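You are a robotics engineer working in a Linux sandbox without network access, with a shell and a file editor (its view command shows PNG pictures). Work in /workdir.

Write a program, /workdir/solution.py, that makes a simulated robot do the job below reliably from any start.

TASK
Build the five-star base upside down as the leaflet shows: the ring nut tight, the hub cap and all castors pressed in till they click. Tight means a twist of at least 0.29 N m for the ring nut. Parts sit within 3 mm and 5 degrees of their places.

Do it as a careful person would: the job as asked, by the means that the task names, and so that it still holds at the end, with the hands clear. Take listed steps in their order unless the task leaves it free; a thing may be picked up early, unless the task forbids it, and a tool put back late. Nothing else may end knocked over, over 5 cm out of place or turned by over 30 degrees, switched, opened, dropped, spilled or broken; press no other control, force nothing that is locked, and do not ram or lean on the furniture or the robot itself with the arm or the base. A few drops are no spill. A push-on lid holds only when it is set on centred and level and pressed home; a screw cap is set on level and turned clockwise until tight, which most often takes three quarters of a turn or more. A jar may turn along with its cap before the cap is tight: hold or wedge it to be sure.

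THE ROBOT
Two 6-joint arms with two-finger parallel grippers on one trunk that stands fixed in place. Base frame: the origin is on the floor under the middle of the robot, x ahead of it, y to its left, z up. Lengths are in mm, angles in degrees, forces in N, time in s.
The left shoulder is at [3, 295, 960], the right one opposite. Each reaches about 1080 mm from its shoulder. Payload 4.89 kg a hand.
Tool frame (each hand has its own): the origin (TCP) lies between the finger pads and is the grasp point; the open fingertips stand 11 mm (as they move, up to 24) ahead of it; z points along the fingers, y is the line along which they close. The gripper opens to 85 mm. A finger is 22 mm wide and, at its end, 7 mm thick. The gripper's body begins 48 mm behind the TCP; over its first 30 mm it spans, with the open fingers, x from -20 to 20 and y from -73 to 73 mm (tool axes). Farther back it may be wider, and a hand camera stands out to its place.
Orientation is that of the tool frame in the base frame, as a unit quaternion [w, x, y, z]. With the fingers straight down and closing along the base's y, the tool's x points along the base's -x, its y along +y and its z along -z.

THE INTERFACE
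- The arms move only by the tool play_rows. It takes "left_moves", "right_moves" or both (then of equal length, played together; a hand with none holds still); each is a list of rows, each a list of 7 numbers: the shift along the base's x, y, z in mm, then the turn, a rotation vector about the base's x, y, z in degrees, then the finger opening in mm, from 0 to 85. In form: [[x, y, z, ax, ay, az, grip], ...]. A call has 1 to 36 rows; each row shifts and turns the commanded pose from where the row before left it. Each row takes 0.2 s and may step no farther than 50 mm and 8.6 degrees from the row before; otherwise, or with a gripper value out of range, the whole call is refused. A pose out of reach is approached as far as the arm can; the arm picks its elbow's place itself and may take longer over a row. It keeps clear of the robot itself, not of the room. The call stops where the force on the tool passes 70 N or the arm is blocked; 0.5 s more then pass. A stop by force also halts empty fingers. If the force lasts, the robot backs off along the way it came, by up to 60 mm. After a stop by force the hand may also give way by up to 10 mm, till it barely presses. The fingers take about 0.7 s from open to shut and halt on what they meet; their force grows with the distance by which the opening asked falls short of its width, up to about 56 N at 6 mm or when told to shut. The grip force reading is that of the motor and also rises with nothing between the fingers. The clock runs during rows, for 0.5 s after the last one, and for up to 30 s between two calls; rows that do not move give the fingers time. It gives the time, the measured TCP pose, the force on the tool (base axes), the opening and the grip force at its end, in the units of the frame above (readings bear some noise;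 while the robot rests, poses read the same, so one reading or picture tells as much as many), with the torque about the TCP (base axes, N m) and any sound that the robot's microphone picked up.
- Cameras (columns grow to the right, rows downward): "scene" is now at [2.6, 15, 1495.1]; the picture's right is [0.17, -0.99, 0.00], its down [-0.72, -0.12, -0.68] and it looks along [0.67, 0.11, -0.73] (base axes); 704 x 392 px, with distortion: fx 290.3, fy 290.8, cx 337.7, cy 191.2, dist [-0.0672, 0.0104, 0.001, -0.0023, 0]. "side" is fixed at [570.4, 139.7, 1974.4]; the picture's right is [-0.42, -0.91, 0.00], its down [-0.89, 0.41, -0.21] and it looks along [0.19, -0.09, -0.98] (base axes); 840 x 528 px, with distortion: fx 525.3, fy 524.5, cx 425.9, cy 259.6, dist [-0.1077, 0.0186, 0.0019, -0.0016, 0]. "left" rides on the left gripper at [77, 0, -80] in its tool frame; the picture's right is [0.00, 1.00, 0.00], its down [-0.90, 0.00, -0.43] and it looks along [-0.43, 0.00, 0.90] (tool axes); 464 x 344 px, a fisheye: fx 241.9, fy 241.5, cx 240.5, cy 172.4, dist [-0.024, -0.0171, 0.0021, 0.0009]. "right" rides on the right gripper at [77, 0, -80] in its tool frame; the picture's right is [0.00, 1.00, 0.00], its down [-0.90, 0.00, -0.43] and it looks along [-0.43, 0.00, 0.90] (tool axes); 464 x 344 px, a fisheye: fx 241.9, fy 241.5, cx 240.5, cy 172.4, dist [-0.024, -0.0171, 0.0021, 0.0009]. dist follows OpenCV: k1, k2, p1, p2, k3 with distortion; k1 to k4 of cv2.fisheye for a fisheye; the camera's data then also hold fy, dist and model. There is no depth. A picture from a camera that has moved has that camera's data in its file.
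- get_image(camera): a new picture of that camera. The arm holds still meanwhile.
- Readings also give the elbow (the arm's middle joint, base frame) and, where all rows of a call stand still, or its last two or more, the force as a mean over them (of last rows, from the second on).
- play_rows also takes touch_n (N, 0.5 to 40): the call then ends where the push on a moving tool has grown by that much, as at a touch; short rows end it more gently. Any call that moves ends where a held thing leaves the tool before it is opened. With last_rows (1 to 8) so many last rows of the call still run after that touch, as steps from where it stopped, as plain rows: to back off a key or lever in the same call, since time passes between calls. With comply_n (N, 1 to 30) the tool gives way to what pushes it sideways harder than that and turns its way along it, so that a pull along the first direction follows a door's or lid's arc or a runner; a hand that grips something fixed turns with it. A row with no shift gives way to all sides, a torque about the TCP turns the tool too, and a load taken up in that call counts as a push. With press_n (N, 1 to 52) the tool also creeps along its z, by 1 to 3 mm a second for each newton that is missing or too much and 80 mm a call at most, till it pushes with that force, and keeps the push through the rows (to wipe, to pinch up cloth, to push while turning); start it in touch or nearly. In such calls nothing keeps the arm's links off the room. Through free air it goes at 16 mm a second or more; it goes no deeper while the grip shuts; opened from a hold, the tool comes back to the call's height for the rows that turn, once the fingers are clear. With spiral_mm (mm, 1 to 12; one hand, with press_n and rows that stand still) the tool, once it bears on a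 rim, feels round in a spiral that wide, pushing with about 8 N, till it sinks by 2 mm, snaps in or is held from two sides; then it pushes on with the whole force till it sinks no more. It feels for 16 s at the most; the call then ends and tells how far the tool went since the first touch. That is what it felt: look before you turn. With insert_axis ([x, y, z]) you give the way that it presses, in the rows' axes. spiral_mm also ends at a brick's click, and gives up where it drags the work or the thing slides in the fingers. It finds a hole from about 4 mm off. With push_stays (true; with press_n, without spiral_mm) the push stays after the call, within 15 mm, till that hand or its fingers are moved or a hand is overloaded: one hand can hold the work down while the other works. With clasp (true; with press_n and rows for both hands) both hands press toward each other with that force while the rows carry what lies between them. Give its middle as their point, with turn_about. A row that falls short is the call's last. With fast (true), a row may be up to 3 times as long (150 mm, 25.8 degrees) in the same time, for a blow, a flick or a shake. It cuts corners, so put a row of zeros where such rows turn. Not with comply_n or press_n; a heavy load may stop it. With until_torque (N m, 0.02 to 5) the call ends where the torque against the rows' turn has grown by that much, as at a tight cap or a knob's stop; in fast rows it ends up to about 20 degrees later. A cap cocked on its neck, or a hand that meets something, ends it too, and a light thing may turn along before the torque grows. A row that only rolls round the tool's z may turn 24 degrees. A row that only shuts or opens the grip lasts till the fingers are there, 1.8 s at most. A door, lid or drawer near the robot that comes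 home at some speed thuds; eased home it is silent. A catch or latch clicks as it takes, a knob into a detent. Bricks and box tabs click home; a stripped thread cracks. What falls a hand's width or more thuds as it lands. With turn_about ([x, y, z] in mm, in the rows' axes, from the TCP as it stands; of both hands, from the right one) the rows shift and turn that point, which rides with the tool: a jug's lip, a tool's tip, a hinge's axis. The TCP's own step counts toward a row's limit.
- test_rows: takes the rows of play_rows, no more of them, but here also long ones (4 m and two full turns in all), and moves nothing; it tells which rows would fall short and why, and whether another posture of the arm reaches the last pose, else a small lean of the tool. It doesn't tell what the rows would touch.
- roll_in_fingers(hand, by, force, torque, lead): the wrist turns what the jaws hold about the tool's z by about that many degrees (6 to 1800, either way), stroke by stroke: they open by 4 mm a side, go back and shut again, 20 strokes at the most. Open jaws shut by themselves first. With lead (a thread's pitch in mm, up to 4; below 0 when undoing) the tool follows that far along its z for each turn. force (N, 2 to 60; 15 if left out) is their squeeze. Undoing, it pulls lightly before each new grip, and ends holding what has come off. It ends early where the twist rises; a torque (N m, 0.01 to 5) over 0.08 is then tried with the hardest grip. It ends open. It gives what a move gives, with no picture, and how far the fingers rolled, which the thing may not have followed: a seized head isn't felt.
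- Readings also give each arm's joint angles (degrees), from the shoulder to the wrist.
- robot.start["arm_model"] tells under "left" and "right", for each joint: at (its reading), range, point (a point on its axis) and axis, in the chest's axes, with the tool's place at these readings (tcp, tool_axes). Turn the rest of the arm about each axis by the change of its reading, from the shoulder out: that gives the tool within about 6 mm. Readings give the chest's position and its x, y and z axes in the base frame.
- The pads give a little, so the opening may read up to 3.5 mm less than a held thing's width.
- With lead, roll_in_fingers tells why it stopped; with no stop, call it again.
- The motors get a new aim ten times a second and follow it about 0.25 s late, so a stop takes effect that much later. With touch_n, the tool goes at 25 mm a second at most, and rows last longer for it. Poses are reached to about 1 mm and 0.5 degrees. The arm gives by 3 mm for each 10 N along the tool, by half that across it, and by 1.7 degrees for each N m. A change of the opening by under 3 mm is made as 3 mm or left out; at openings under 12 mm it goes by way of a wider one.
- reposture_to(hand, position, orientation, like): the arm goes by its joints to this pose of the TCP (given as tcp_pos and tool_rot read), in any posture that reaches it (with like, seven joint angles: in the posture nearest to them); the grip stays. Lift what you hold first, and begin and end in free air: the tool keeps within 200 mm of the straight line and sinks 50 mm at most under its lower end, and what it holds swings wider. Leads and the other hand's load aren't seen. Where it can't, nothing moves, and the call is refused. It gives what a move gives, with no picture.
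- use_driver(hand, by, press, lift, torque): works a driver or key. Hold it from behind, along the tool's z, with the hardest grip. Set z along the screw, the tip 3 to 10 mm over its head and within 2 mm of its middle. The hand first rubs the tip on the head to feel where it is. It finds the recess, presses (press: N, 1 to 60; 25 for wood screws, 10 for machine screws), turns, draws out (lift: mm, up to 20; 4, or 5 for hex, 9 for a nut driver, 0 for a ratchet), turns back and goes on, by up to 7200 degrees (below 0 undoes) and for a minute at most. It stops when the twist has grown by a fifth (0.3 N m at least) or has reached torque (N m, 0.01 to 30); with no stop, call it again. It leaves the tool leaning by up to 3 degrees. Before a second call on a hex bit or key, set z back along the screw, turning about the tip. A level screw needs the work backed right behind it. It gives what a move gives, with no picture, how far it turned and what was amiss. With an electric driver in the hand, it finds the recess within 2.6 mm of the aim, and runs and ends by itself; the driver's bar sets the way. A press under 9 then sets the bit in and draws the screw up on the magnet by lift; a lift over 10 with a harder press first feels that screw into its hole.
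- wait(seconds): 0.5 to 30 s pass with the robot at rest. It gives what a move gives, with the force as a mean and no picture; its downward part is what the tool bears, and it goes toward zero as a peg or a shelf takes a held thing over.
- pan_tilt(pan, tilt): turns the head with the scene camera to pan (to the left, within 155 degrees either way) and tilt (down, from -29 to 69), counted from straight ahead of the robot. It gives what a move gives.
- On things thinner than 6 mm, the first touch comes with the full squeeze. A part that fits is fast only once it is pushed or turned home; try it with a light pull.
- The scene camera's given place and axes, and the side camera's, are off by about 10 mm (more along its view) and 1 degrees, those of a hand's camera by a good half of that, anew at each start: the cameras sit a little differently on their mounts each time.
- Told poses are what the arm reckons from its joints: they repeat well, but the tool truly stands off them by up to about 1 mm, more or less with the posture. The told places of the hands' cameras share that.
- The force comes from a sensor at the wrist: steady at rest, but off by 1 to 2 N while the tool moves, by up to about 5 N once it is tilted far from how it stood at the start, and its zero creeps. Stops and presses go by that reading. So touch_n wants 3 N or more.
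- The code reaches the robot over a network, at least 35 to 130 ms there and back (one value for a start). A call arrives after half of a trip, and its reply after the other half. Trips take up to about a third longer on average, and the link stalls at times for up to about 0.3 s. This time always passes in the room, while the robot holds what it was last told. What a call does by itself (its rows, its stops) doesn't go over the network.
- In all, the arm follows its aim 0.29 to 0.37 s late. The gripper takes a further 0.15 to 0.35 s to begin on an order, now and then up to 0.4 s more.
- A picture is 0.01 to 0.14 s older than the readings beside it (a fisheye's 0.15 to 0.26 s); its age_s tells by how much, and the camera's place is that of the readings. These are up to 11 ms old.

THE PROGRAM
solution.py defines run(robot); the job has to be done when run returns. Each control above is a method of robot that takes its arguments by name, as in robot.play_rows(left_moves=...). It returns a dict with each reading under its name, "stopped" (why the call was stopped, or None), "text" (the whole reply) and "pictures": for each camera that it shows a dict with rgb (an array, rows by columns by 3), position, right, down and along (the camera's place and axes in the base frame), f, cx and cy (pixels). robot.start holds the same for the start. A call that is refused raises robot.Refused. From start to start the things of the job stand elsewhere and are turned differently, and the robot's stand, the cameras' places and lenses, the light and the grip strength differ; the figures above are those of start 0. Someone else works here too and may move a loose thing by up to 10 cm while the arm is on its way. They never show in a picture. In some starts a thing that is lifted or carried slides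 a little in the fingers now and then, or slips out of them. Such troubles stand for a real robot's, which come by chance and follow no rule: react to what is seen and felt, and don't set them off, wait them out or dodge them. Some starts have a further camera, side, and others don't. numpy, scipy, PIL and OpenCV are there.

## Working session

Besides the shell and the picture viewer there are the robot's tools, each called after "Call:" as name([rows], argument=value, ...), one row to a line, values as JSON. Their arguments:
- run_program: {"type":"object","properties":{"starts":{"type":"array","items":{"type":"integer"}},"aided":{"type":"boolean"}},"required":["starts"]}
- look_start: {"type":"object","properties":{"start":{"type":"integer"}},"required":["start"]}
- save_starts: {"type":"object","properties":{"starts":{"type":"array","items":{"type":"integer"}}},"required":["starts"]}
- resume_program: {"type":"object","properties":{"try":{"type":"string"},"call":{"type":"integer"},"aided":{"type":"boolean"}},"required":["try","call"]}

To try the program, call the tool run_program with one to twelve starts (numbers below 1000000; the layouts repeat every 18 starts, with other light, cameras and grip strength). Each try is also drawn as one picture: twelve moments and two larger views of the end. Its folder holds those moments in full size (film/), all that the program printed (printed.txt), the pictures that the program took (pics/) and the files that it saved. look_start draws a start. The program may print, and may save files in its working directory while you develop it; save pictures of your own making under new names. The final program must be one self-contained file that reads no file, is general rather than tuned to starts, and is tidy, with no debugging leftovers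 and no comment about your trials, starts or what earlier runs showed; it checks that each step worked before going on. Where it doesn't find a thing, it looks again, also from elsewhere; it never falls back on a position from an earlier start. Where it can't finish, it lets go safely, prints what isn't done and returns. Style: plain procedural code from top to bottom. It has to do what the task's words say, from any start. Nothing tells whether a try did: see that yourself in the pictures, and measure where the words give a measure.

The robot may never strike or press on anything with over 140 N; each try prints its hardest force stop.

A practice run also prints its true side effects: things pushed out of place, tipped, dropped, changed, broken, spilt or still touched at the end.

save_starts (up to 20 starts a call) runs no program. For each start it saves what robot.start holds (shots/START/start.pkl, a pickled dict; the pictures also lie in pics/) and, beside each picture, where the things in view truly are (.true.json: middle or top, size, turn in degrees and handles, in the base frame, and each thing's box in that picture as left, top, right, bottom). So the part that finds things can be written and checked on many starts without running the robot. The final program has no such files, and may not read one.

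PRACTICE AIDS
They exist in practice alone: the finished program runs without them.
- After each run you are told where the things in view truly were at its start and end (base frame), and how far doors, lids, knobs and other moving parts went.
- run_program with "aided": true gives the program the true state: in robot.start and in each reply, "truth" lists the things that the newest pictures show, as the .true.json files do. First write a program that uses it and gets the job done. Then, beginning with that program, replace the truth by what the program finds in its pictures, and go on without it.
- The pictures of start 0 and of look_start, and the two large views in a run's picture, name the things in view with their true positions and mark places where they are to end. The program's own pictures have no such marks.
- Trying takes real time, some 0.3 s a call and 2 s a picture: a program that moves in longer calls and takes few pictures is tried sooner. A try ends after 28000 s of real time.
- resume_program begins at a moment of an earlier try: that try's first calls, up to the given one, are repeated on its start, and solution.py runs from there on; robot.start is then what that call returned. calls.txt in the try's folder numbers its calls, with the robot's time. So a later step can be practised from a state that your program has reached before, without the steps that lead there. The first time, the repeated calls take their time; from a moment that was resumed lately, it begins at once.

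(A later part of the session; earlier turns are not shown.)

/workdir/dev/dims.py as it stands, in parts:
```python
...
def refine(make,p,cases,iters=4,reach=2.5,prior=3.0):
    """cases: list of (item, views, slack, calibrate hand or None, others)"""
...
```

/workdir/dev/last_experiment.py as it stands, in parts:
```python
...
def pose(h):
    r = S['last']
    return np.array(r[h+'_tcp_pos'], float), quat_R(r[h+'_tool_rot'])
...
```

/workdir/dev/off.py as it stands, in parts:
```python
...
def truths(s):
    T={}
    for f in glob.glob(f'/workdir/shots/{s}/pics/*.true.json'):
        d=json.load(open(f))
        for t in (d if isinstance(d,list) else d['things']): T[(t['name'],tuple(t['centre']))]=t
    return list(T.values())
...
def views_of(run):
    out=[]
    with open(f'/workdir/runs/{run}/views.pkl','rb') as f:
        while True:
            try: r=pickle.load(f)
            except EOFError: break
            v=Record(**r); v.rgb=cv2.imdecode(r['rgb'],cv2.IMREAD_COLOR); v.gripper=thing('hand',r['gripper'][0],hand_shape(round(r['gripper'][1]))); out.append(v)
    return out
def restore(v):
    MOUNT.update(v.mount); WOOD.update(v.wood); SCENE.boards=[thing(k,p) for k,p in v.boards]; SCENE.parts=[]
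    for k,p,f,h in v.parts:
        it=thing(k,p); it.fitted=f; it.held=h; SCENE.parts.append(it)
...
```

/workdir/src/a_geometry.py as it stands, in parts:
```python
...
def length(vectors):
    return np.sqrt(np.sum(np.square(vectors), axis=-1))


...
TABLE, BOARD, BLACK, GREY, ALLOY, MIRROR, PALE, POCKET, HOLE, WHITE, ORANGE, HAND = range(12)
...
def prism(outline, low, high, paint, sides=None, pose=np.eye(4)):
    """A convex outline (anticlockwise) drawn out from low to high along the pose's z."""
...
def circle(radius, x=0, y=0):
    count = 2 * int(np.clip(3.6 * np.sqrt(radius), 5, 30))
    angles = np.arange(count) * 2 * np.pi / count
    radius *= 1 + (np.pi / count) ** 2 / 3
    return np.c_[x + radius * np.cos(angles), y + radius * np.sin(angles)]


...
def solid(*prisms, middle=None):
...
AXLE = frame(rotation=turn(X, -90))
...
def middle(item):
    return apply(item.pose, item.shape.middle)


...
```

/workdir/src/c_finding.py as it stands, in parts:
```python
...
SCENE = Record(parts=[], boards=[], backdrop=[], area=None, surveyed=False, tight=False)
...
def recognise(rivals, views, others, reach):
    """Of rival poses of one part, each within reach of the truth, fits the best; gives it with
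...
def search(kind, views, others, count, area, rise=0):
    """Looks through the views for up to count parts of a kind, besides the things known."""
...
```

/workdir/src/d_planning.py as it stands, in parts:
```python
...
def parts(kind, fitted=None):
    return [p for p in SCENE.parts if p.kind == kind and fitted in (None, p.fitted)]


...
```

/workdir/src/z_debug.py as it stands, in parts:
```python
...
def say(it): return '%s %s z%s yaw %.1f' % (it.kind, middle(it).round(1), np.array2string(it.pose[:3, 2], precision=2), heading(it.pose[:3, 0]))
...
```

```bash
cd /workdir && cat dev/mock.py; grep -v "^ *[0-9.]* *\. " runs/011_start19/log.txt | grep -v "view\|search" | tail -90
```

```text
"""kinematic mock: python3 dev/mock.py START  (runs in tmp/mockSTART)"""
import os,sys
exec(open('/workdir/dev/off.py').read())
S=int(sys.argv[1]); opts=sys.argv[2:]
V=survey_views(S); find_furniture(V)
W=[thing(k,p) for k,p in pickle.load(open(f'/workdir/tmp/parts{S}.pkl','rb'))]
for p in W:
    if p.kind!='castor': p.pose=at_rest(p).pose
B=list(SCENE.boards); FRONT=SCENE.area[0,0]; v0=V[0]
rng=np.random.default_rng(S); TM={h:frame(rng.normal(0,3,3),turn(rng.normal(0,.35,3),1)) for h in HANDS}
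uu,vv=np.meshgrid(np.arange(464),np.arange(344)); d=(np.stack([uu,vv],-1).reshape(-1,2)-v0.centre)/v0.focus; b=length(d); a=b.copy()
for _ in range(8): a=b/(1+a**2*np.polyval(v0.bend[::-1],a**2))
RAYS=np.c_[d/(b[:,None]+1e-9)*np.sin(a)[:,None],np.cos(a)]
CAM=frame((77,0,-80),np.array([[0,1,0],[-0.9028,0,-0.4302],[-0.4302,0,0.9028]]).T)
COL=np.array([(190,165,140),(105,75,50),(30,30,30),(95,95,95),(150,150,150),(110,110,110),(170,170,170),(55,55,55),(4,4,4),(215,210,200),(190,70,20),(40,40,40)],float)
class Robot:
    class Refused(Exception): pass
    def __init__(s):
        s.p={'left':frame((559,45,1024),DOWN),'right':frame((490,-418,1028),DOWN)}; s.w={h:85. for h in HANDS}; s.held={h:None for h in HANDS}; s.t=0; s.nut=0; s.M=0; s.picks=0; s.start=s.reply(None,'')
    def reply(s,stop,text):
        r=dict(t=s.t,stopped=stop,text=text)
        for h in HANDS:
            q=Rot.from_matrix(s.p[h][:3,:3]).as_quat(); r.update({h+'_tcp_pos':s.p[h][:3,3].round(1).tolist(),h+'_tool_rot':np.r_[q[3],q[:3]].round(3).tolist(),h+'_gripper_width':s.w[h],h+'_ft_force':[0,0,0],h+'_moment':[0,0,s.M]})
        return r
    def floor(s,it):
        hub=[p for p in W if p.kind=='hub'][0]; k=it.kind
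        seats={'leg':[hub.pose@frame(r@X*PIN,r) for r in STAR],'plate':[hub.pose@frame(29.8*Z)],'nut':[hub.pose@frame((54-6.4*min(s.nut,1090)/1090)*Z)],'cap':[hub.pose@frame(62.8*Z)],
               'bush':[p.pose@frame((SOCKET,0,9.8)) for p in W if p.kind=='leg'],'castor':[p.pose@frame(4.9*Z) for p in W if p.kind=='bush']}.get(k,[])
        pt=apply(it.pose,STEM*(k=='castor'))
        for se in seats:
            e=length((pt-se[:3,3])[:2])
            if e<6: s.err=e; s.seat=se; return pt[2]-se[2,3]
        s.err=None
        return corners(it)[:,2].min()-(TOP+9*any(np.all(abs(apply(inverse(b.pose),middle(it))[:2])<b.shape.corners.max(0)[:2]) for b in B))
    def play_rows(s,left_moves=None,right_moves=None,fast=False,touch_n=None,press_n=None,until_torque=None,**kw):
        h='left' if left_moves else 'right'; R=np.array(left_moves or right_moves); stop=None; text=''
        assert len(R)<=36 and R.shape[1]==7 and R[:,6].min()>=0 and R[:,6].max()<=85
        for r in R:
            rv=length(r[3:6]); roll=rv>0 and abs(unit(r[3:6])@s.p[h][:3,2])>.9999 and not r[:3].any()
            assert length(r[:3])<=50*(3 if fast else 1) and rv<=(25.8 if fast else 24.001 if roll else 8.601),(r,fast)
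        for r in R:
            s.t+=.2; old=s.p[h]; s.p[h]=frame(old[:3,3]+r[:3],turn(r[3:6],1)@old[:3,:3]); T=s.p[h]
            if wrist(h,T[:3,3],T[:3,2]).stretch>820 or abs(roll_of(h,T))>174: print('REACH',s.t,h,T[:3,3],wrist(h,T[:3,3],T[:3,2]).stretch,roll_of(h,T))
            if s.held[h] and r[6]>s.w[h]:
                it=s.held[h][0]; s.held[h]=None; s.M=0; gap=s.floor(it); it.pose=shifted(it.pose,-gap*Z)
                if s.err is not None: it.pose=shifted(it.pose,(s.seat[:3,3]-apply(it.pose,STEM*(it.kind=='castor'))))
                if s.err is None: it.pose=at_rest(it).pose
                print('%.0f released'%s.t,h,it.kind,'gap %.1f'%gap,'err',s.err and round(s.err,2),'tilt %.1f'%angle_between(it.pose[:3,2],Z),flush=True)
            if not s.held[h]:
                s.w[h]=float(r[6])
                if r[6]==0:
                    for it in W:
                        if length(middle(it)-T[:3,3])>120: continue
                        g=np.array([(x,0,fingertip(30)-z) for x in np.linspace(-10,10,9) for z in np.linspace(1,30,12)]); f=[]
                        for sg in (1,-1):
                            eye=apply(T,np.array([0,sg*3000.,10])); f.append((3000-cast([it],eye,unit(apply(T,g)-eye))[0]).max())
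                        if np.isfinite(f[0]+f[1]) and max(f)<42 and min(f)>0:
                            it.pose=shifted(it.pose,-T[:3,1]*(f[0]-f[1])/2*(it.kind!='nut' or not s.nut)); s.held[h]=(it,inverse(T)@it.pose); s.w[h]=float(f[0]+f[1]); s.picks+=1
            if s.held[h]:
                it,hold=s.held[h]; it.pose=T@hold; gap=s.floor(it)
                if it.kind=='nut' and s.err is not None and gap<1 and r[5]<0 and press_n:
                    s.nut+=-r[5]; s.M=.05+max(0,s.nut-1090)*.02
                    if until_torque and s.M>until_torque+.05: stop='torque'
                if (gap<0 and touch_n) or press_n:
                    s.p[h]=shifted(T,-gap*Z); it.pose=s.p[h]@hold
                    if touch_n and r[2]<0: stop='touch'
                    if press_n and press_n>30: text='heard: snap'
                elif gap<-4: print('HELD SUNK',s.t,it.kind,gap)
            pts=apply(s.p[h],hand_points(round(s.w[h]),round(s.w[h])))
            if r[:6].any():
                near=[p for p in W+B if not (s.held[h] and p is s.held[h][0]) and length((middle(p)-T[:3,3])[:2])<330]
                for p in near:
                    loc=apply(inverse(p.pose),pts); out=np.maximum.reduceat(loc@p.shape.normals.T-p.shape.offsets,p.shape.firsts,axis=1)
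                    if out.min()<-1: print('HIT %.1f'%s.t,h,p.kind,round(out.min(),1))
            if stop: break
        s.t+=.6
        return s.reply(stop,text)
    def get_image(s,camera):
        told=s.p[camera]@CAM; C=told@TM[camera]; rays=RAYS@C[:3,:3].T; eye=C[:3,3]
        far,paint,nor=cast(W+B+[thing('hand',s.p[camera],hand_shape(round(s.w[camera])))],eye,rays)
        rgb=COL[paint]*(.8+.2*nor[:,2:3]); x=eye[0]+rays[:,0]*(TOP-eye[2])/np.minimum(rays[:,2],-1e-3)
        rgb[(paint==TABLE)&((x<FRONT)|(x>1400))]=(120,125,135)
        rgb=cv2.GaussianBlur(rgb.reshape(344,464,3),(0,0),.6)+rng.normal(0,2,(344,464,3)); s.t+=.2
        return dict(pictures={camera:dict(rgb=rgb.clip(0,255).astype(np.uint8),position=told[:3,3],right=told[:3,0],down=told[:3,1],along=told[:3,2],f=v0.focus[0],fy=v0.focus[1],cx=v0.centre[0],cy=v0.centre[1],dist=v0.bend)})
d=f'/workdir/tmp/mock{S}'; os.system(f'rm -rf {d}; mkdir -p {d}'); os.chdir(d)
G={}; exec(compile(open('/workdir/solution.py').read(),'/workdir/solution.py','exec'),G)
t0=time.time(); G['run'](Robot()); print('real',time.time()-t0)
1050.9 choice left 4.0 True 14 castor [636.9 394.4 760.8] z[ 0.99 -0.15 -0.  ] yaw -98.8
1064.6 hold 0.12 moved [ 1.   0.3 -0. ] [0.  7.1 0.1] [10. 12.  7. 11.  7.  4.  4.  2.  2. 10.  7.  1.]
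1064.6 MISHAP the castor has turned in the fingers
1066.6 base 0.86 moved [ 0.4  0.5 -0. ] [-0.  0.  1.]
1104.8 base 0.63 moved [-2.9 -0.9  0. ] [-0.  -0.  -1.1]
1104.8    check 0.54 castor [636.1 395.6 761.4] z[ 1.   -0.06 -0.02] yaw -93.2
1104.8    check 0.55 castor [ 773.4 -154.8  770.2] z[-0.98 -0.22  0.01] yaw 102.6
1104.8    check 0.57 castor [ 693.7 -208.8  770.2] z[-0.07 -1.    0.02] yaw 175.9
1104.8    check 0.45 castor [891.6 -72.2 764.2] z[ 0.38  0.91 -0.13] yaw -24.0
1104.8 stock {'hub': 1, 'plate': 1, 'leg': 5, 'castor': 5, 'nut': 1, 'bush': 5, 'cap': 1}
1104.8 choice left 4.1 True 14 castor [636.1 395.6 761.4] z[ 1.   -0.06 -0.02] yaw -93.2
1125.9 inspect 0.73 castor [637.1 394.6 760.2] z[ 1.   -0.05  0.  ] yaw -92.8 moved [ 1.  -1.  -1.2] [-1.  -0.9  0.4]
1125.9 choice left 10.0 False 106 castor [637.1 394.6 760.2] z[ 1.   -0.05  0.  ] yaw -92.8
1141.2 choice left 4.0 True 14 castor [637.5 392.1 762. ] z[1. 0. 0.] yaw -90.0
1148.2 inspect 0.73 castor [637.7 395.7 760.2] z[ 1.   -0.03 -0.  ] yaw -92.0 moved [ 0.2  3.6 -1.8] [-1.  0. -2.]
1148.2 choice left 10.0 False 106 castor [637.7 395.7 760.2] z[ 1.   -0.03 -0.  ] yaw -92.0
1163.1 choice left 4.0 True 14 castor [636.9 392.  762. ] z[1. 0. 0.] yaw -89.8
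1169.9 inspect 0.74 castor [637.3 395.7 760.6] z[ 1.   -0.02  0.  ] yaw -91.3 moved [ 0.4  3.7 -1.4] [-1.1 -0.2 -1.5]
1169.9 choice left 4.0 True 14 castor [637.3 395.7 760.6] z[ 1.   -0.02  0.  ] yaw -91.3
1183.3 hold 0.36 moved [-0.6  2.7 -0.2] [0.2 0.5 0.4] [36. 14.  7. 10.  5.  3.  7.  3.  3.  8.  1.  3.]
1183.3 base 0.89 moved [ 2.   2.7 -0. ] [-0.   0.   0.5]
1183.3 carrier 0.91 moved [-0.1 -0.1 -0. ] [0. 0. 0.]
1200.1 left 15.9 [-2.9  0. ]
1211.0 hold 0.09 moved [ 4.9 -0.3  4.3] [-0.  -0.1 -0. ] [ 8.  5.  3.  8.  6.  5.  9.  7.  4.  4.  4. -1.]
1211.0 MISHAP the castor has turned in the fingers
1213.0 base 0.86 moved [-0.  0. -0.] [-0.   0.   0.1]
1248.9 base 0.62 moved [-0.7 -2.9  0. ] [-0.   0.  -0.6]
1248.9    check 0.78 castor [641.1 383.2 762.9] z[-0.03 -1.    0.  ] yaw 178.1
1248.9    check 0.55 castor [ 772.7 -153.3  769.2] z[-0.98 -0.2  -0.01] yaw 101.8
1248.9    check 0.49 castor [ 694.4 -208.8  769.4] z[-0.27 -0.96 -0.08] yaw 163.8
1248.9    check 0.59 castor [891.8 -70.8 764.3] z[ 0.35  0.93 -0.09] yaw -21.6
1248.9 stock {'hub': 1, 'plate': 1, 'leg': 5, 'castor': 5, 'nut': 1, 'bush': 5, 'cap': 1}
1248.9 choice left 4.3 True 14 castor [641.1 383.2 762.9] z[-0.03 -1.    0.  ] yaw 178.1
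1271.1 inspect 0.63 castor [640.3 383.2 760.3] z[-0.01 -1.    0.  ] yaw 179.6 moved [-0.7 -0.  -2.5] [0.  0.8 1.5]
1271.1 choice left 4.2 True 14 castor [640.3 383.2 760.3] z[-0.01 -1.    0.  ] yaw 179.6
1286.2 hold 0.32 moved [-0.3  2.6 -0.3] [0.3 0.4 0.4] [32. 13.  6.  9.  3.  4.  6.  4.  1.  8.  9.  3.]
1286.2 MISHAP the castor has turned in the fingers
1286.2 Traceback (most recent call last):
  File "solution.py", line 1603, in persist
    step()
    ~~~~^^
  File "solution.py", line 1616, in <lambda>
    if not persist(kind, lambda: len(parts(kind, True)) == COUNTS[kind], lambda: advance(kind)):
                                                                                 ~~~~~~~^^^^^^
  File "solution.py", line 1515, in advance
    return install(hand, choice.target)
  File "solution.py", line 1439, in install
    ~~~~~~~~~~^^^^^^^^^^^^
  File "solution.py", line 1403, in check_hold
    raise RuntimeError(f"the {item.kind} has turned in the fingers")
RuntimeError: the castor has turned in the fingers

During handling of the above exception, another exception occurred:

Traceback (most recent call last):
  File "solution.py", line 1674, in run
    try: plain_run(robot)
         ~~~~~~~~~^^^^^^^
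  File "solution.py", line 1644, in run
    undone = build()
  File "solution.py", line 1616, in build
    if not persist(kind, lambda: len(parts(kind, True)) == COUNTS[kind], lambda: advance(kind)):
           ~~~~~~~^^^^^^^^^^^^^^^^^^^^^^^^^^^^^^^^^^^^^^^^^^^^^^^^^^^^^^^^^^^^^^^^^^^^^^^^^^^^^
  File "solution.py", line 1606, in persist
    trace_mishap(mishap)  #DBG
    ~~~~~~~~~~~~^^^^^^^^
  File "solution.py", line 1671, in trace_mishap
    if DEBUG.mishaps > 6 or DEBUG.t > 1900: raise KeyError("debug abort")
                                            ^^^^^^^^^^^^^^^^^^^^^^^^^^^^^
KeyError: 'debug abort'

1286.2 end True hub [730.1 221.1 776.5] z[ 0. -0.  1.] yaw 10.6
1286.2 end True plate [729.6 221.8 778.6] z[ 0. -0.  1.] yaw -4.4
1286.2 end True leg [638.3 123.9 754.9] z[ 0. -0.  1.] yaw -133.4
1286.2 end True leg [747.8 354.5 754.8] z[ 0. -0.  1.] yaw 82.4
1286.2 end True leg [860.9 246.1 754.6] z[ 0. -0.  1.] yaw 10.3
1286.2 end True leg [793.9 103.7 754.6] z[ 0. -0.  1.] yaw -61.7
1286.2 end True leg [609.4 279.4 755. ] z[ 0. -0.  1.] yaw 154.8
1286.2 end True castor [591.1  66.  811.1] z[ 0. -0.  1.] yaw -148.7
1286.2 end False castor [954.2 282.4 854.1] z[0.01 0.   1.  ] yaw -94.9
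1286.2 end False castor [ 772.7 -153.3  769.2] z[-0.98 -0.2  -0.01] yaw 101.8
1286.2 end False castor [ 694.4 -208.8  769.4] z[-0.27 -0.96 -0.08] yaw 163.8
1286.2 end True nut [730.2 221.1 796.2] z[ 0. -0.  1.] yaw 10.6
1286.2 end True bush [524.2 319.4 763.5] z[ 0. -0.  1.] yaw 4.8
1286.2 end True bush [838.4  20.6 762.9] z[ 0. -0.  1.] yaw -16.7
1286.2 end True bush [953.2 262.7 762.8] z[ 0. -0.  1.] yaw -4.7
1286.2 end True bush [573.3  55.4 763.3] z[ 0. -0.  1.] yaw 31.6
1286.2 end True bush [760.3 447.4 763.2] z[ 0. -0.  1.] yaw 7.4
1286.2 end True cap [730.  221.3 813.1] z[ 0. -0.  1.] yaw -4.4
1286.2 end False castor [891.8 -70.8 764.3] z[ 0.35  0.93 -0.09] yaw -21.6
```

```bash
cd /workdir && python3 - <<'E'
exec(open('dev/off.py').read())
for s in (0,1,16):
    print(s,[(t['name'],t['centre'],t.get('tilt')) for t in truths(s) if 'bush' not in t['name'] and 'leg' not in t['name']])
E
grep -h "^ *[0-9.]* *\. .* w [45][0-9]" runs/011_start*/log.txt | awk '{for(i=1;i<=NF;i++) if($i=="w") print $(i+1)}' | sort -n | uniq -c | tr '\n' ' '; cat tmp/u2.py dev/dims.py
```

```text
0 [('star base hub', [852.0, 80.0, 777.0], 0), ('clamp plate', [950.0, 617.0, 758.0], 0), ('soft tread castor', [776.0, -201.0, 789.0], 5), ('soft tread castor', [793.0, -313.0, 789.0], 6), ('soft tread castor', [887.0, -443.0, 771.0], 90), ('soft tread castor', [895.0, -152.0, 765.0], 78)]
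1 [('star base hub', [813.0, 196.0, 777.0], 0), ('clamp plate', [914.0, 723.0, 758.0], 0), ('soft tread castor', [788.0, -149.0, 771.0], 90), ('soft tread castor', [692.0, -194.0, 771.0], 90), ('soft tread castor', [817.0, -354.0, 771.0], 90), ('soft tread castor', [886.0, -87.0, 767.0], 94)]
16 [('star base hub', [873.0, 182.0, 777.0], 0), ('clamp plate', [950.0, 688.0, 758.0], 0), ('soft tread castor', [788.0, -196.0, 771.0], 90), ('soft tread castor', [678.0, -187.0, 771.0], 90), ('soft tread castor', [649.0, -419.0, 762.0], 90), ('soft tread castor', [923.0, -87.0, 762.0], 90)]
     47 43.2      17 43.6       4 44.9       2 45.1       8 45.2       2 45.6       7 46.0      10 48.0      38 48.4       4 49.9       9 50.0      10 52.8       9 53.2      12 53.6     301 53.8      75 54.0      32 54.2      82 54.4      14 54.8       4 55.0      26 55.2      13 55.4       9 55.6      20 55.8       3 55.9       9 56.0       9 56.2 exec(open('dev/off.py').read())
ims=[];labs=[]
for a in sys.argv[1:]:
    run,idx=a.split(':'); V=views_of(run)
    for i in map(int,idx.split(',')):
        restore(V[i]); 
        held=[p for p in SCENE.parts if p.held]
        eye=camera(V[i]); 
        if not held:
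            held=sorted([p for p in SCENE.parts if p.kind=='castor'],key=lambda p:angle_between(unit(middle(p)-eye[:3,3]),eye[:3,2]))[:1]
        ims.append(overlay(V[i],held,SCENE.parts,zoom=2.5 if held[0].held else 4,crop=460)); labs.append(f'{run[-2:]}:{i}')
mont(ims,4,labels=labs)
exec(open('/workdir/dev/off.py').read())
def refine(make,p,cases,iters=4,reach=2.5,prior=3.0):
    """cases: list of (item, views, slack, calibrate hand or None, others)"""
    names=list(p); x=np.array([p[n] for n in names],float); x0=x.copy()
    for it in range(iters):
        sh=make(**dict(zip(names,x))); D=[]
        for k in range(len(x)):
            y=x.copy(); y[k]+=1e-3; s2=make(**dict(zip(names,y)))
            D.append((s2.samples[:,0]-sh.samples[:,0])/1e-3 if len(s2.samples)==len(sh.samples) else 0*sh.samples[:,0])
        H=np.eye(len(x))/prior**2; g=(x-x0)/prior**2; sc=[]
        key={tuple(q):i for i,q in enumerate(sh.samples[:,0])}
        for item,views,slack,cal,others in cases:
            item.shape=sh; sc.append(fit(item,views,others,slack,reaches=(4,reach,2),calibrate=cal))
            Js=[];Jn=[];E=[];Wt=[]
            for v in views:
                l=outline(v,item,others)
                if not len(l.points): continue
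                find_edges(l,item.pose,reach); e,s,pts=edge_errors(l,item.pose); idx=[key[tuple(q)] for q in l.points]
                Js.append(np.stack([np.sum(s*(d[idx]@item.pose[:3,:3].T),1) for d in D],1))
                b=[s,np.radians(np.cross(pts-middle(item),s))]
                if cal: eye=camera(v); b+=[-s@eye[:3,:3],-np.radians(np.cross(pts-eye[:3,3],s))@eye[:3,:3]]
                Jn.append(np.hstack(b)); E.append(e); Wt.append(l.trust/(1+(e/0.8)**2))
            Js,Jn,E,Wt=map(np.concatenate,(Js,Jn,E,Wt)); sp=np.r_[slack,[8,8,8,1.5,1.5,1.5] if cal else []]
            A=(Js.T*Wt)@Js; B=(Js.T*Wt)@Jn; C=(Jn.T*Wt)@Jn+4*np.diag(sp**-2.); Ci=np.linalg.inv(C)
            H+=A-B@Ci@B.T; g+=(Js.T*Wt)@E
        x=x-np.linalg.solve(H,g)
        print('score',np.mean(sc).round(3),{n:round(float(a),2) for n,a in zip(names,x)})
    print('sd',{n:round(float(a),2) for n,a in zip(names,np.sqrt(np.diag(np.linalg.inv(H))))})
    return x
```

```bash
cd /workdir && python3 tmp/u3.py 011_start16:76,117,131 011_start19:112,127,147 011_start21:99,115,139
```

```text
011_start16 76 0.62 centre in tool [ 0.3  -0.77  7.45] was [0.44 0.33 7.87] rot(tool) [ 2.15 -5.01  0.17] stem shift(castor frame) [-5.25  3.33 -1.1 ]
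011_start16 117 0.73 centre in tool [0.43 1.75 5.13] was [-0.86 -1.69  4.85] rot(tool) [-1.04 -0.69  4.24] stem shift(castor frame) [-7.16 -0.75 -2.28]
011_start16 131 0.74 centre in tool [0.4  1.71 5.32] was [ 0.43 -1.2   5.68] rot(tool) [-0.71 -0.44  2.69] stem shift(castor frame) [-5.29 -0.24 -0.5 ]
011_start19 112 0.72 centre in tool [-0.19 -0.08  4.73] was [-0.5   0.58  6.95] rot(tool) [-0.18 18.47 -0.09] stem shift(castor frame) [16.58  0.5  11.37]
011_start19 127 0.61 centre in tool [-0.43  0.13  7.03] was [ 0.09 -0.65  6.98] rot(tool) [-0.2   0.07  0.47] stem shift(castor frame) [-0.45 -1.22  0.11]
011_start19 147 0.72 centre in tool [-0.13  1.22  3.25] was [-0.16 -2.16  5.16] rot(tool) [-0.32 -2.08  5.09] stem shift(castor frame) [-7.16 -0.37  0.16]
011_start21 99 0.62 centre in tool [-0.71  0.19  6.85] was [ 1.09 -0.16  6.76] rot(tool) [  1.05 -13.72  -0.78] stem shift(castor frame) [-15.67   0.7   -3.61]
011_start21 115 0.67 centre in tool [1.11 0.39 7.05] was [0.32 0.63 7.4 ] rot(tool) [0.18 0.81 0.13] stem shift(castor frame) [1.66 0.32 0.42]
011_start21 139 0.8 centre in tool [-0.28  1.15  5.21] was [-0.27 -1.55  5.63] rot(tool) [-0.84 -0.61  2.77] stem shift(castor frame) [-5.22 -0.12 -0.5 ]
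```

View /workdir/tmp/v.png

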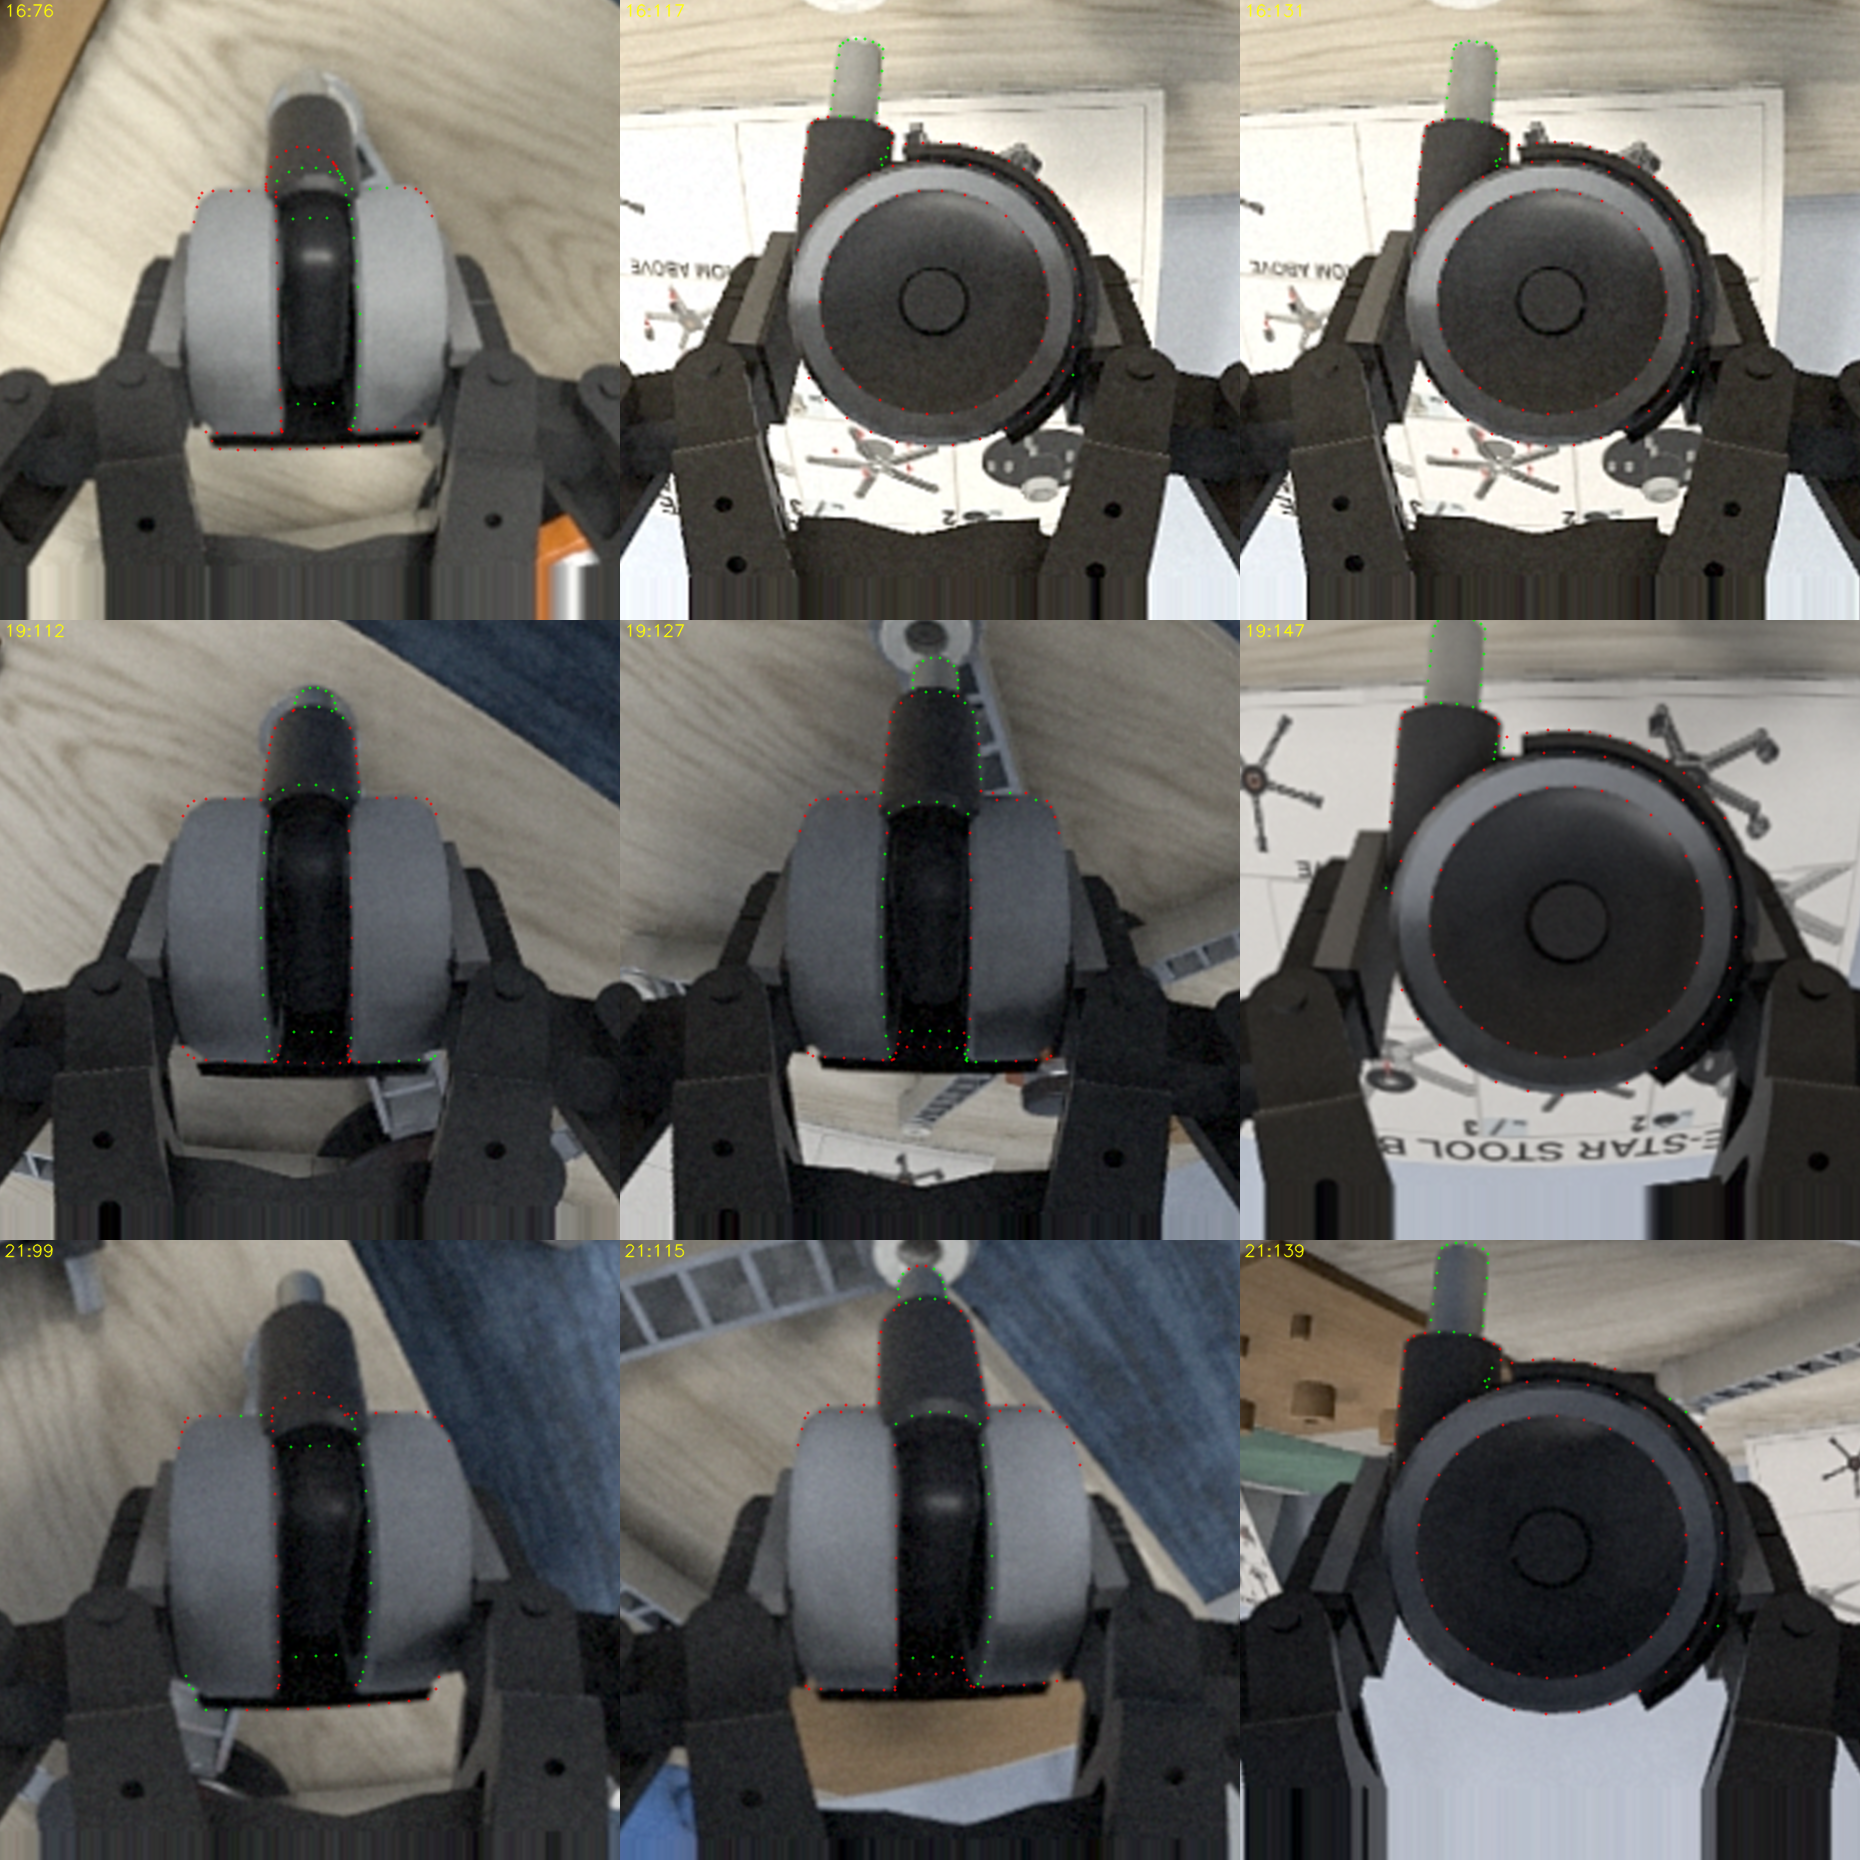

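```bash
cd /workdir && sed -i 's/find_edges(l,item.pose,reach); e,s,pts=edge_errors(l,item.pose)/find_edges(l,reach); e,s,pts=edge_errors(l)/; s/for item,views,slack,cal,others in cases:/for item,views,slack,cal,others in cases:\n            MOUNT.update(views[0].mount); WOOD.update(views[0].wood)/' dev/dims.py && cat > tmp/u6.py <<'E'
exec(open('dev/dims.py').read())
import re
def make(R,yi,yo,rd,yd,rh,yh,rp,zp,sx,sz,rs):
    H=[(rh*np.cos(a),rh*np.sin(a)) for a in np.radians(np.linspace(66,207,12))]
    c=lambda r,r0,x=0:(circle(r0)*r/r0+(x,0))
    return solid(prism(c(R,24.5),yi,yo,GREY,pose=AXLE),prism(c(R,24.5),-yo,-yi,GREY,pose=AXLE),prism(c(rd,18.85),-yd,yd,BLACK,pose=AXLE),prism(H,-yh,yh,BLACK,pose=AXLE),
       prism(c(rp,9,sx),zp,-5,BLACK),prism(c(rs,5,sx),sz,zp,ALLOY,PALE),middle=(0,0,0))
cases=[]
for run in ('011_start16','011_start17','011_start19','011_start21'):
    V=views_of(run); L=open(f'runs/{run}/log.txt').read().splitlines(); last=[]
    for l in L:
        m=re.search(r'view (\d+)',l)
        if m: last=(last+[int(m[1])])[-2:]
        m=re.search(r'inspect ([\d.]+) castor \[([^\]]*)\] z\[([^\]]*)\]',l)
        if m and float(m[1])>0.6 and abs(float(m[3].split()[2]))<.3:
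            vs=[V[i] for i in last]; restore(vs[1]); c=np.array(m[2].split(),float)
            it=min(parts('castor'),key=lambda p:length(middle(p)-c)); others=[p for p in SCENE.parts if p is not it and length(middle(p)-c)<150]
            me,it=recognise([it],vs,others,16)
            if me>0.6: cases.append((it,vs,(3,3,3,4,4,4),None,others)); print(run,last,round(me,2),say(it))
p=dict(R=24.5,yi=6.6,yo=21,rd=18.85,yd=22,rh=28.2,yh=20.5,rp=9,zp=-36.3,sx=19.7,sz=-56.4,rs=5)
refine(make,p,cases,iters=4)
print([round(c[0].pose[2,3],1) for c in cases])
E
python3 tmp/u6.py
```

```text
011_start16 [113, 114] 0.65 castor [ 646.1 -434.2  760.2] z[-0.31 -0.95 -0.  ] yaw 161.9
011_start16 [115, 116] 0.67 castor [644.4 124.9 760.3] z[0.5  0.86 0.01] yaw -30.1
011_start16 [129, 130] 0.71 castor [664.6 322.  760.6] z[ 1.   -0.06  0.  ] yaw -93.2
011_start16 [133, 134] 0.7 castor [796.4  12.7 760. ] z[-0.01  1.    0.01] yaw -179.2
011_start16 [135, 136] 0.74 castor [650.4 118.8 759.9] z[0.85 0.52 0.  ] yaw 121.5
011_start16 [137, 138] 0.74 castor [649.8 119.7 760.2] z[0.86 0.51 0.  ] yaw 120.9
011_start16 [139, 140] 0.73 castor [649.9 119.5 760.6] z[0.86 0.51 0.  ] yaw 120.3
011_start16 [154, 155] 0.73 castor [648.2 318.  760.3] z[1.   0.04 0.01] yaw 92.2
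011_start16 [158, 159] 0.71 castor [940.  -87.5 760.8] z[ 0.98 -0.18  0.  ] yaw -100.5
011_start16 [160, 161] 0.69 castor [645.9 124.9 760.4] z[0.51 0.86 0.  ] yaw -30.8
011_start16 [174, 175] 0.74 castor [663.1 321.5 760.8] z[ 1.   -0.03  0.  ] yaw -91.6
011_start16 [188, 189] 0.74 castor [664.5 320.7 760.7] z[ 1.   -0.03  0.01] yaw -91.8
011_start19 [129, 130] 0.67 castor [ 834.6 -351.6  769.5] z[ 1.   -0.02  0.01] yaw -91.0
011_start19 [131, 132] 0.69 castor [713.2  30.3 760.7] z[ 0.88  0.47 -0.  ] yaw -61.7
011_start19 [145, 146] 0.72 castor [636.9 394.4 760.8] z[ 0.99 -0.15 -0.  ] yaw -98.8
011_start19 [159, 160] 0.73 castor [637.1 394.6 760.2] z[ 1.   -0.05  0.  ] yaw -92.8
011_start19 [161, 162] 0.73 castor [637.7 395.7 760.2] z[ 1.   -0.03 -0.  ] yaw -92.0
011_start19 [163, 164] 0.74 castor [637.3 395.7 760.6] z[ 1.   -0.02  0.  ] yaw -91.3
011_start19 [178, 179] 0.63 castor [640.3 383.2 760.3] z[-0.01 -1.    0.  ] yaw 179.6
011_start21 [121, 122] 0.7 castor [699.8   5.8 760.1] z[ 0.55 -0.83 -0.01] yaw -146.3
011_start21 [135, 136] 0.61 castor [599.8  37.7 760. ] z[ 1.   -0.04  0.  ] yaw -92.4
011_start21 [137, 138] 0.67 castor [598.4  36.1 760.8] z[ 0.85 -0.52  0.  ] yaw -121.7
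011_start21 [152, 153] 0.68 castor [615.5  30.3 760.3] z[ 0.8 -0.6  0. ] yaw -126.5
011_start21 [166, 167] 0.67 castor [599.7  35.8 760.6] z[ 0.84 -0.54  0.01] yaw -122.4
011_start21 [181, 182] 0.68 castor [607.7  35.2 760.6] z[ 0.81 -0.58  0.01] yaw -125.5
011_start21 [185, 186] 0.64 castor [831.    8.4 760.3] z[ 0.96 -0.29  0.  ] yaw -106.7
011_start21 [187, 188] 0.71 castor [605.8 434.7 760. ] z[ 1.   -0.02  0.  ] yaw -91.0
011_start21 [189, 190] 0.68 castor [603.1 435.9 760.5] z[0.88 0.48 0.01] yaw -61.2Traceback (most recent call last):
  File "/workdir/tmp/u6.py", line 21, in <module>
    refine(make,p,cases,iters=4)
    ~~~~~~^^^^^^^^^^^^^^^^^^^^^^
  File "<string>", line 14, in refine
  File "/workdir/src/b_vision.py", line 139, in fit
    lines = [outline(view, item, others) for view, item in product(views, items)]
                                                           ~~~~~~~^^^^^^^^^^^^^^
TypeError: 'types.SimpleNamespace' object is not iterable
```

```bash
cd /workdir && sed -i 's/fit(item,views,others/fit([item],views,others/' dev/dims.py && python3 tmp/u6.py | tail -7
```

```text
011_start21 [189, 190] 0.68 castor [603.1 435.9 760.5] z[0.88 0.48 0.01] yaw -61.2
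score 0.748 {'R': 24.61, 'yi': 6.59, 'yo': 19.92, 'rd': 18.89, 'yd': 22.01, 'rh': 28.06, 'yh': 20.53, 'rp': 9.07, 'zp': -36.16, 'sx': 19.78, 'sz': -56.39, 'rs': 5.11}
score 0.745 {'R': 24.86, 'yi': 7.25, 'yo': 19.45, 'rd': 18.93, 'yd': 21.99, 'rh': 27.92, 'yh': 20.55, 'rp': 9.12, 'zp': -36.06, 'sx': 19.89, 'sz': -56.36, 'rs': 5.14}
score 0.743 {'R': 24.96, 'yi': 7.65, 'yo': 19.23, 'rd': 18.95, 'yd': 21.95, 'rh': 27.87, 'yh': 20.51, 'rp': 9.12, 'zp': -36.01, 'sx': 19.98, 'sz': -56.35, 'rs': 5.15}
score 0.748 {'R': 24.99, 'yi': 7.97, 'yo': 19.15, 'rd': 18.96, 'yd': 21.93, 'rh': 27.86, 'yh': 20.48, 'rp': 9.12, 'zp': -36.0, 'sx': 20.01, 'sz': -56.37, 'rs': 5.15}
sd {'R': 0.04, 'yi': 0.29, 'yo': 0.12, 'rd': 0.04, 'yd': 0.11, 'rh': 0.04, 'yh': 0.12, 'rp': 0.04, 'zp': 0.06, 'sx': 0.07, 'sz': 0.08, 'rs': 0.06}
[np.float64(760.5), np.float64(760.9), np.float64(761.0), np.float64(760.5), np.float64(760.2), np.float64(760.6), np.float64(760.9), np.float64(760.8), np.float64(761.1), np.float64(760.8), np.float64(761.2), np.float64(761.0), np.float64(770.0), np.float64(761.3), np.float64(761.2), np.float64(760.6), np.float64(760.6), np.float64(761.0), np.float64(760.8), np.float64(760.5), np.float64(760.6), np.float64(761.1), np.float64(760.6), np.float64(760.9), np.float64(760.9), np.float64(761.0), np.float64(760.3), np.float64(761.1)]
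```

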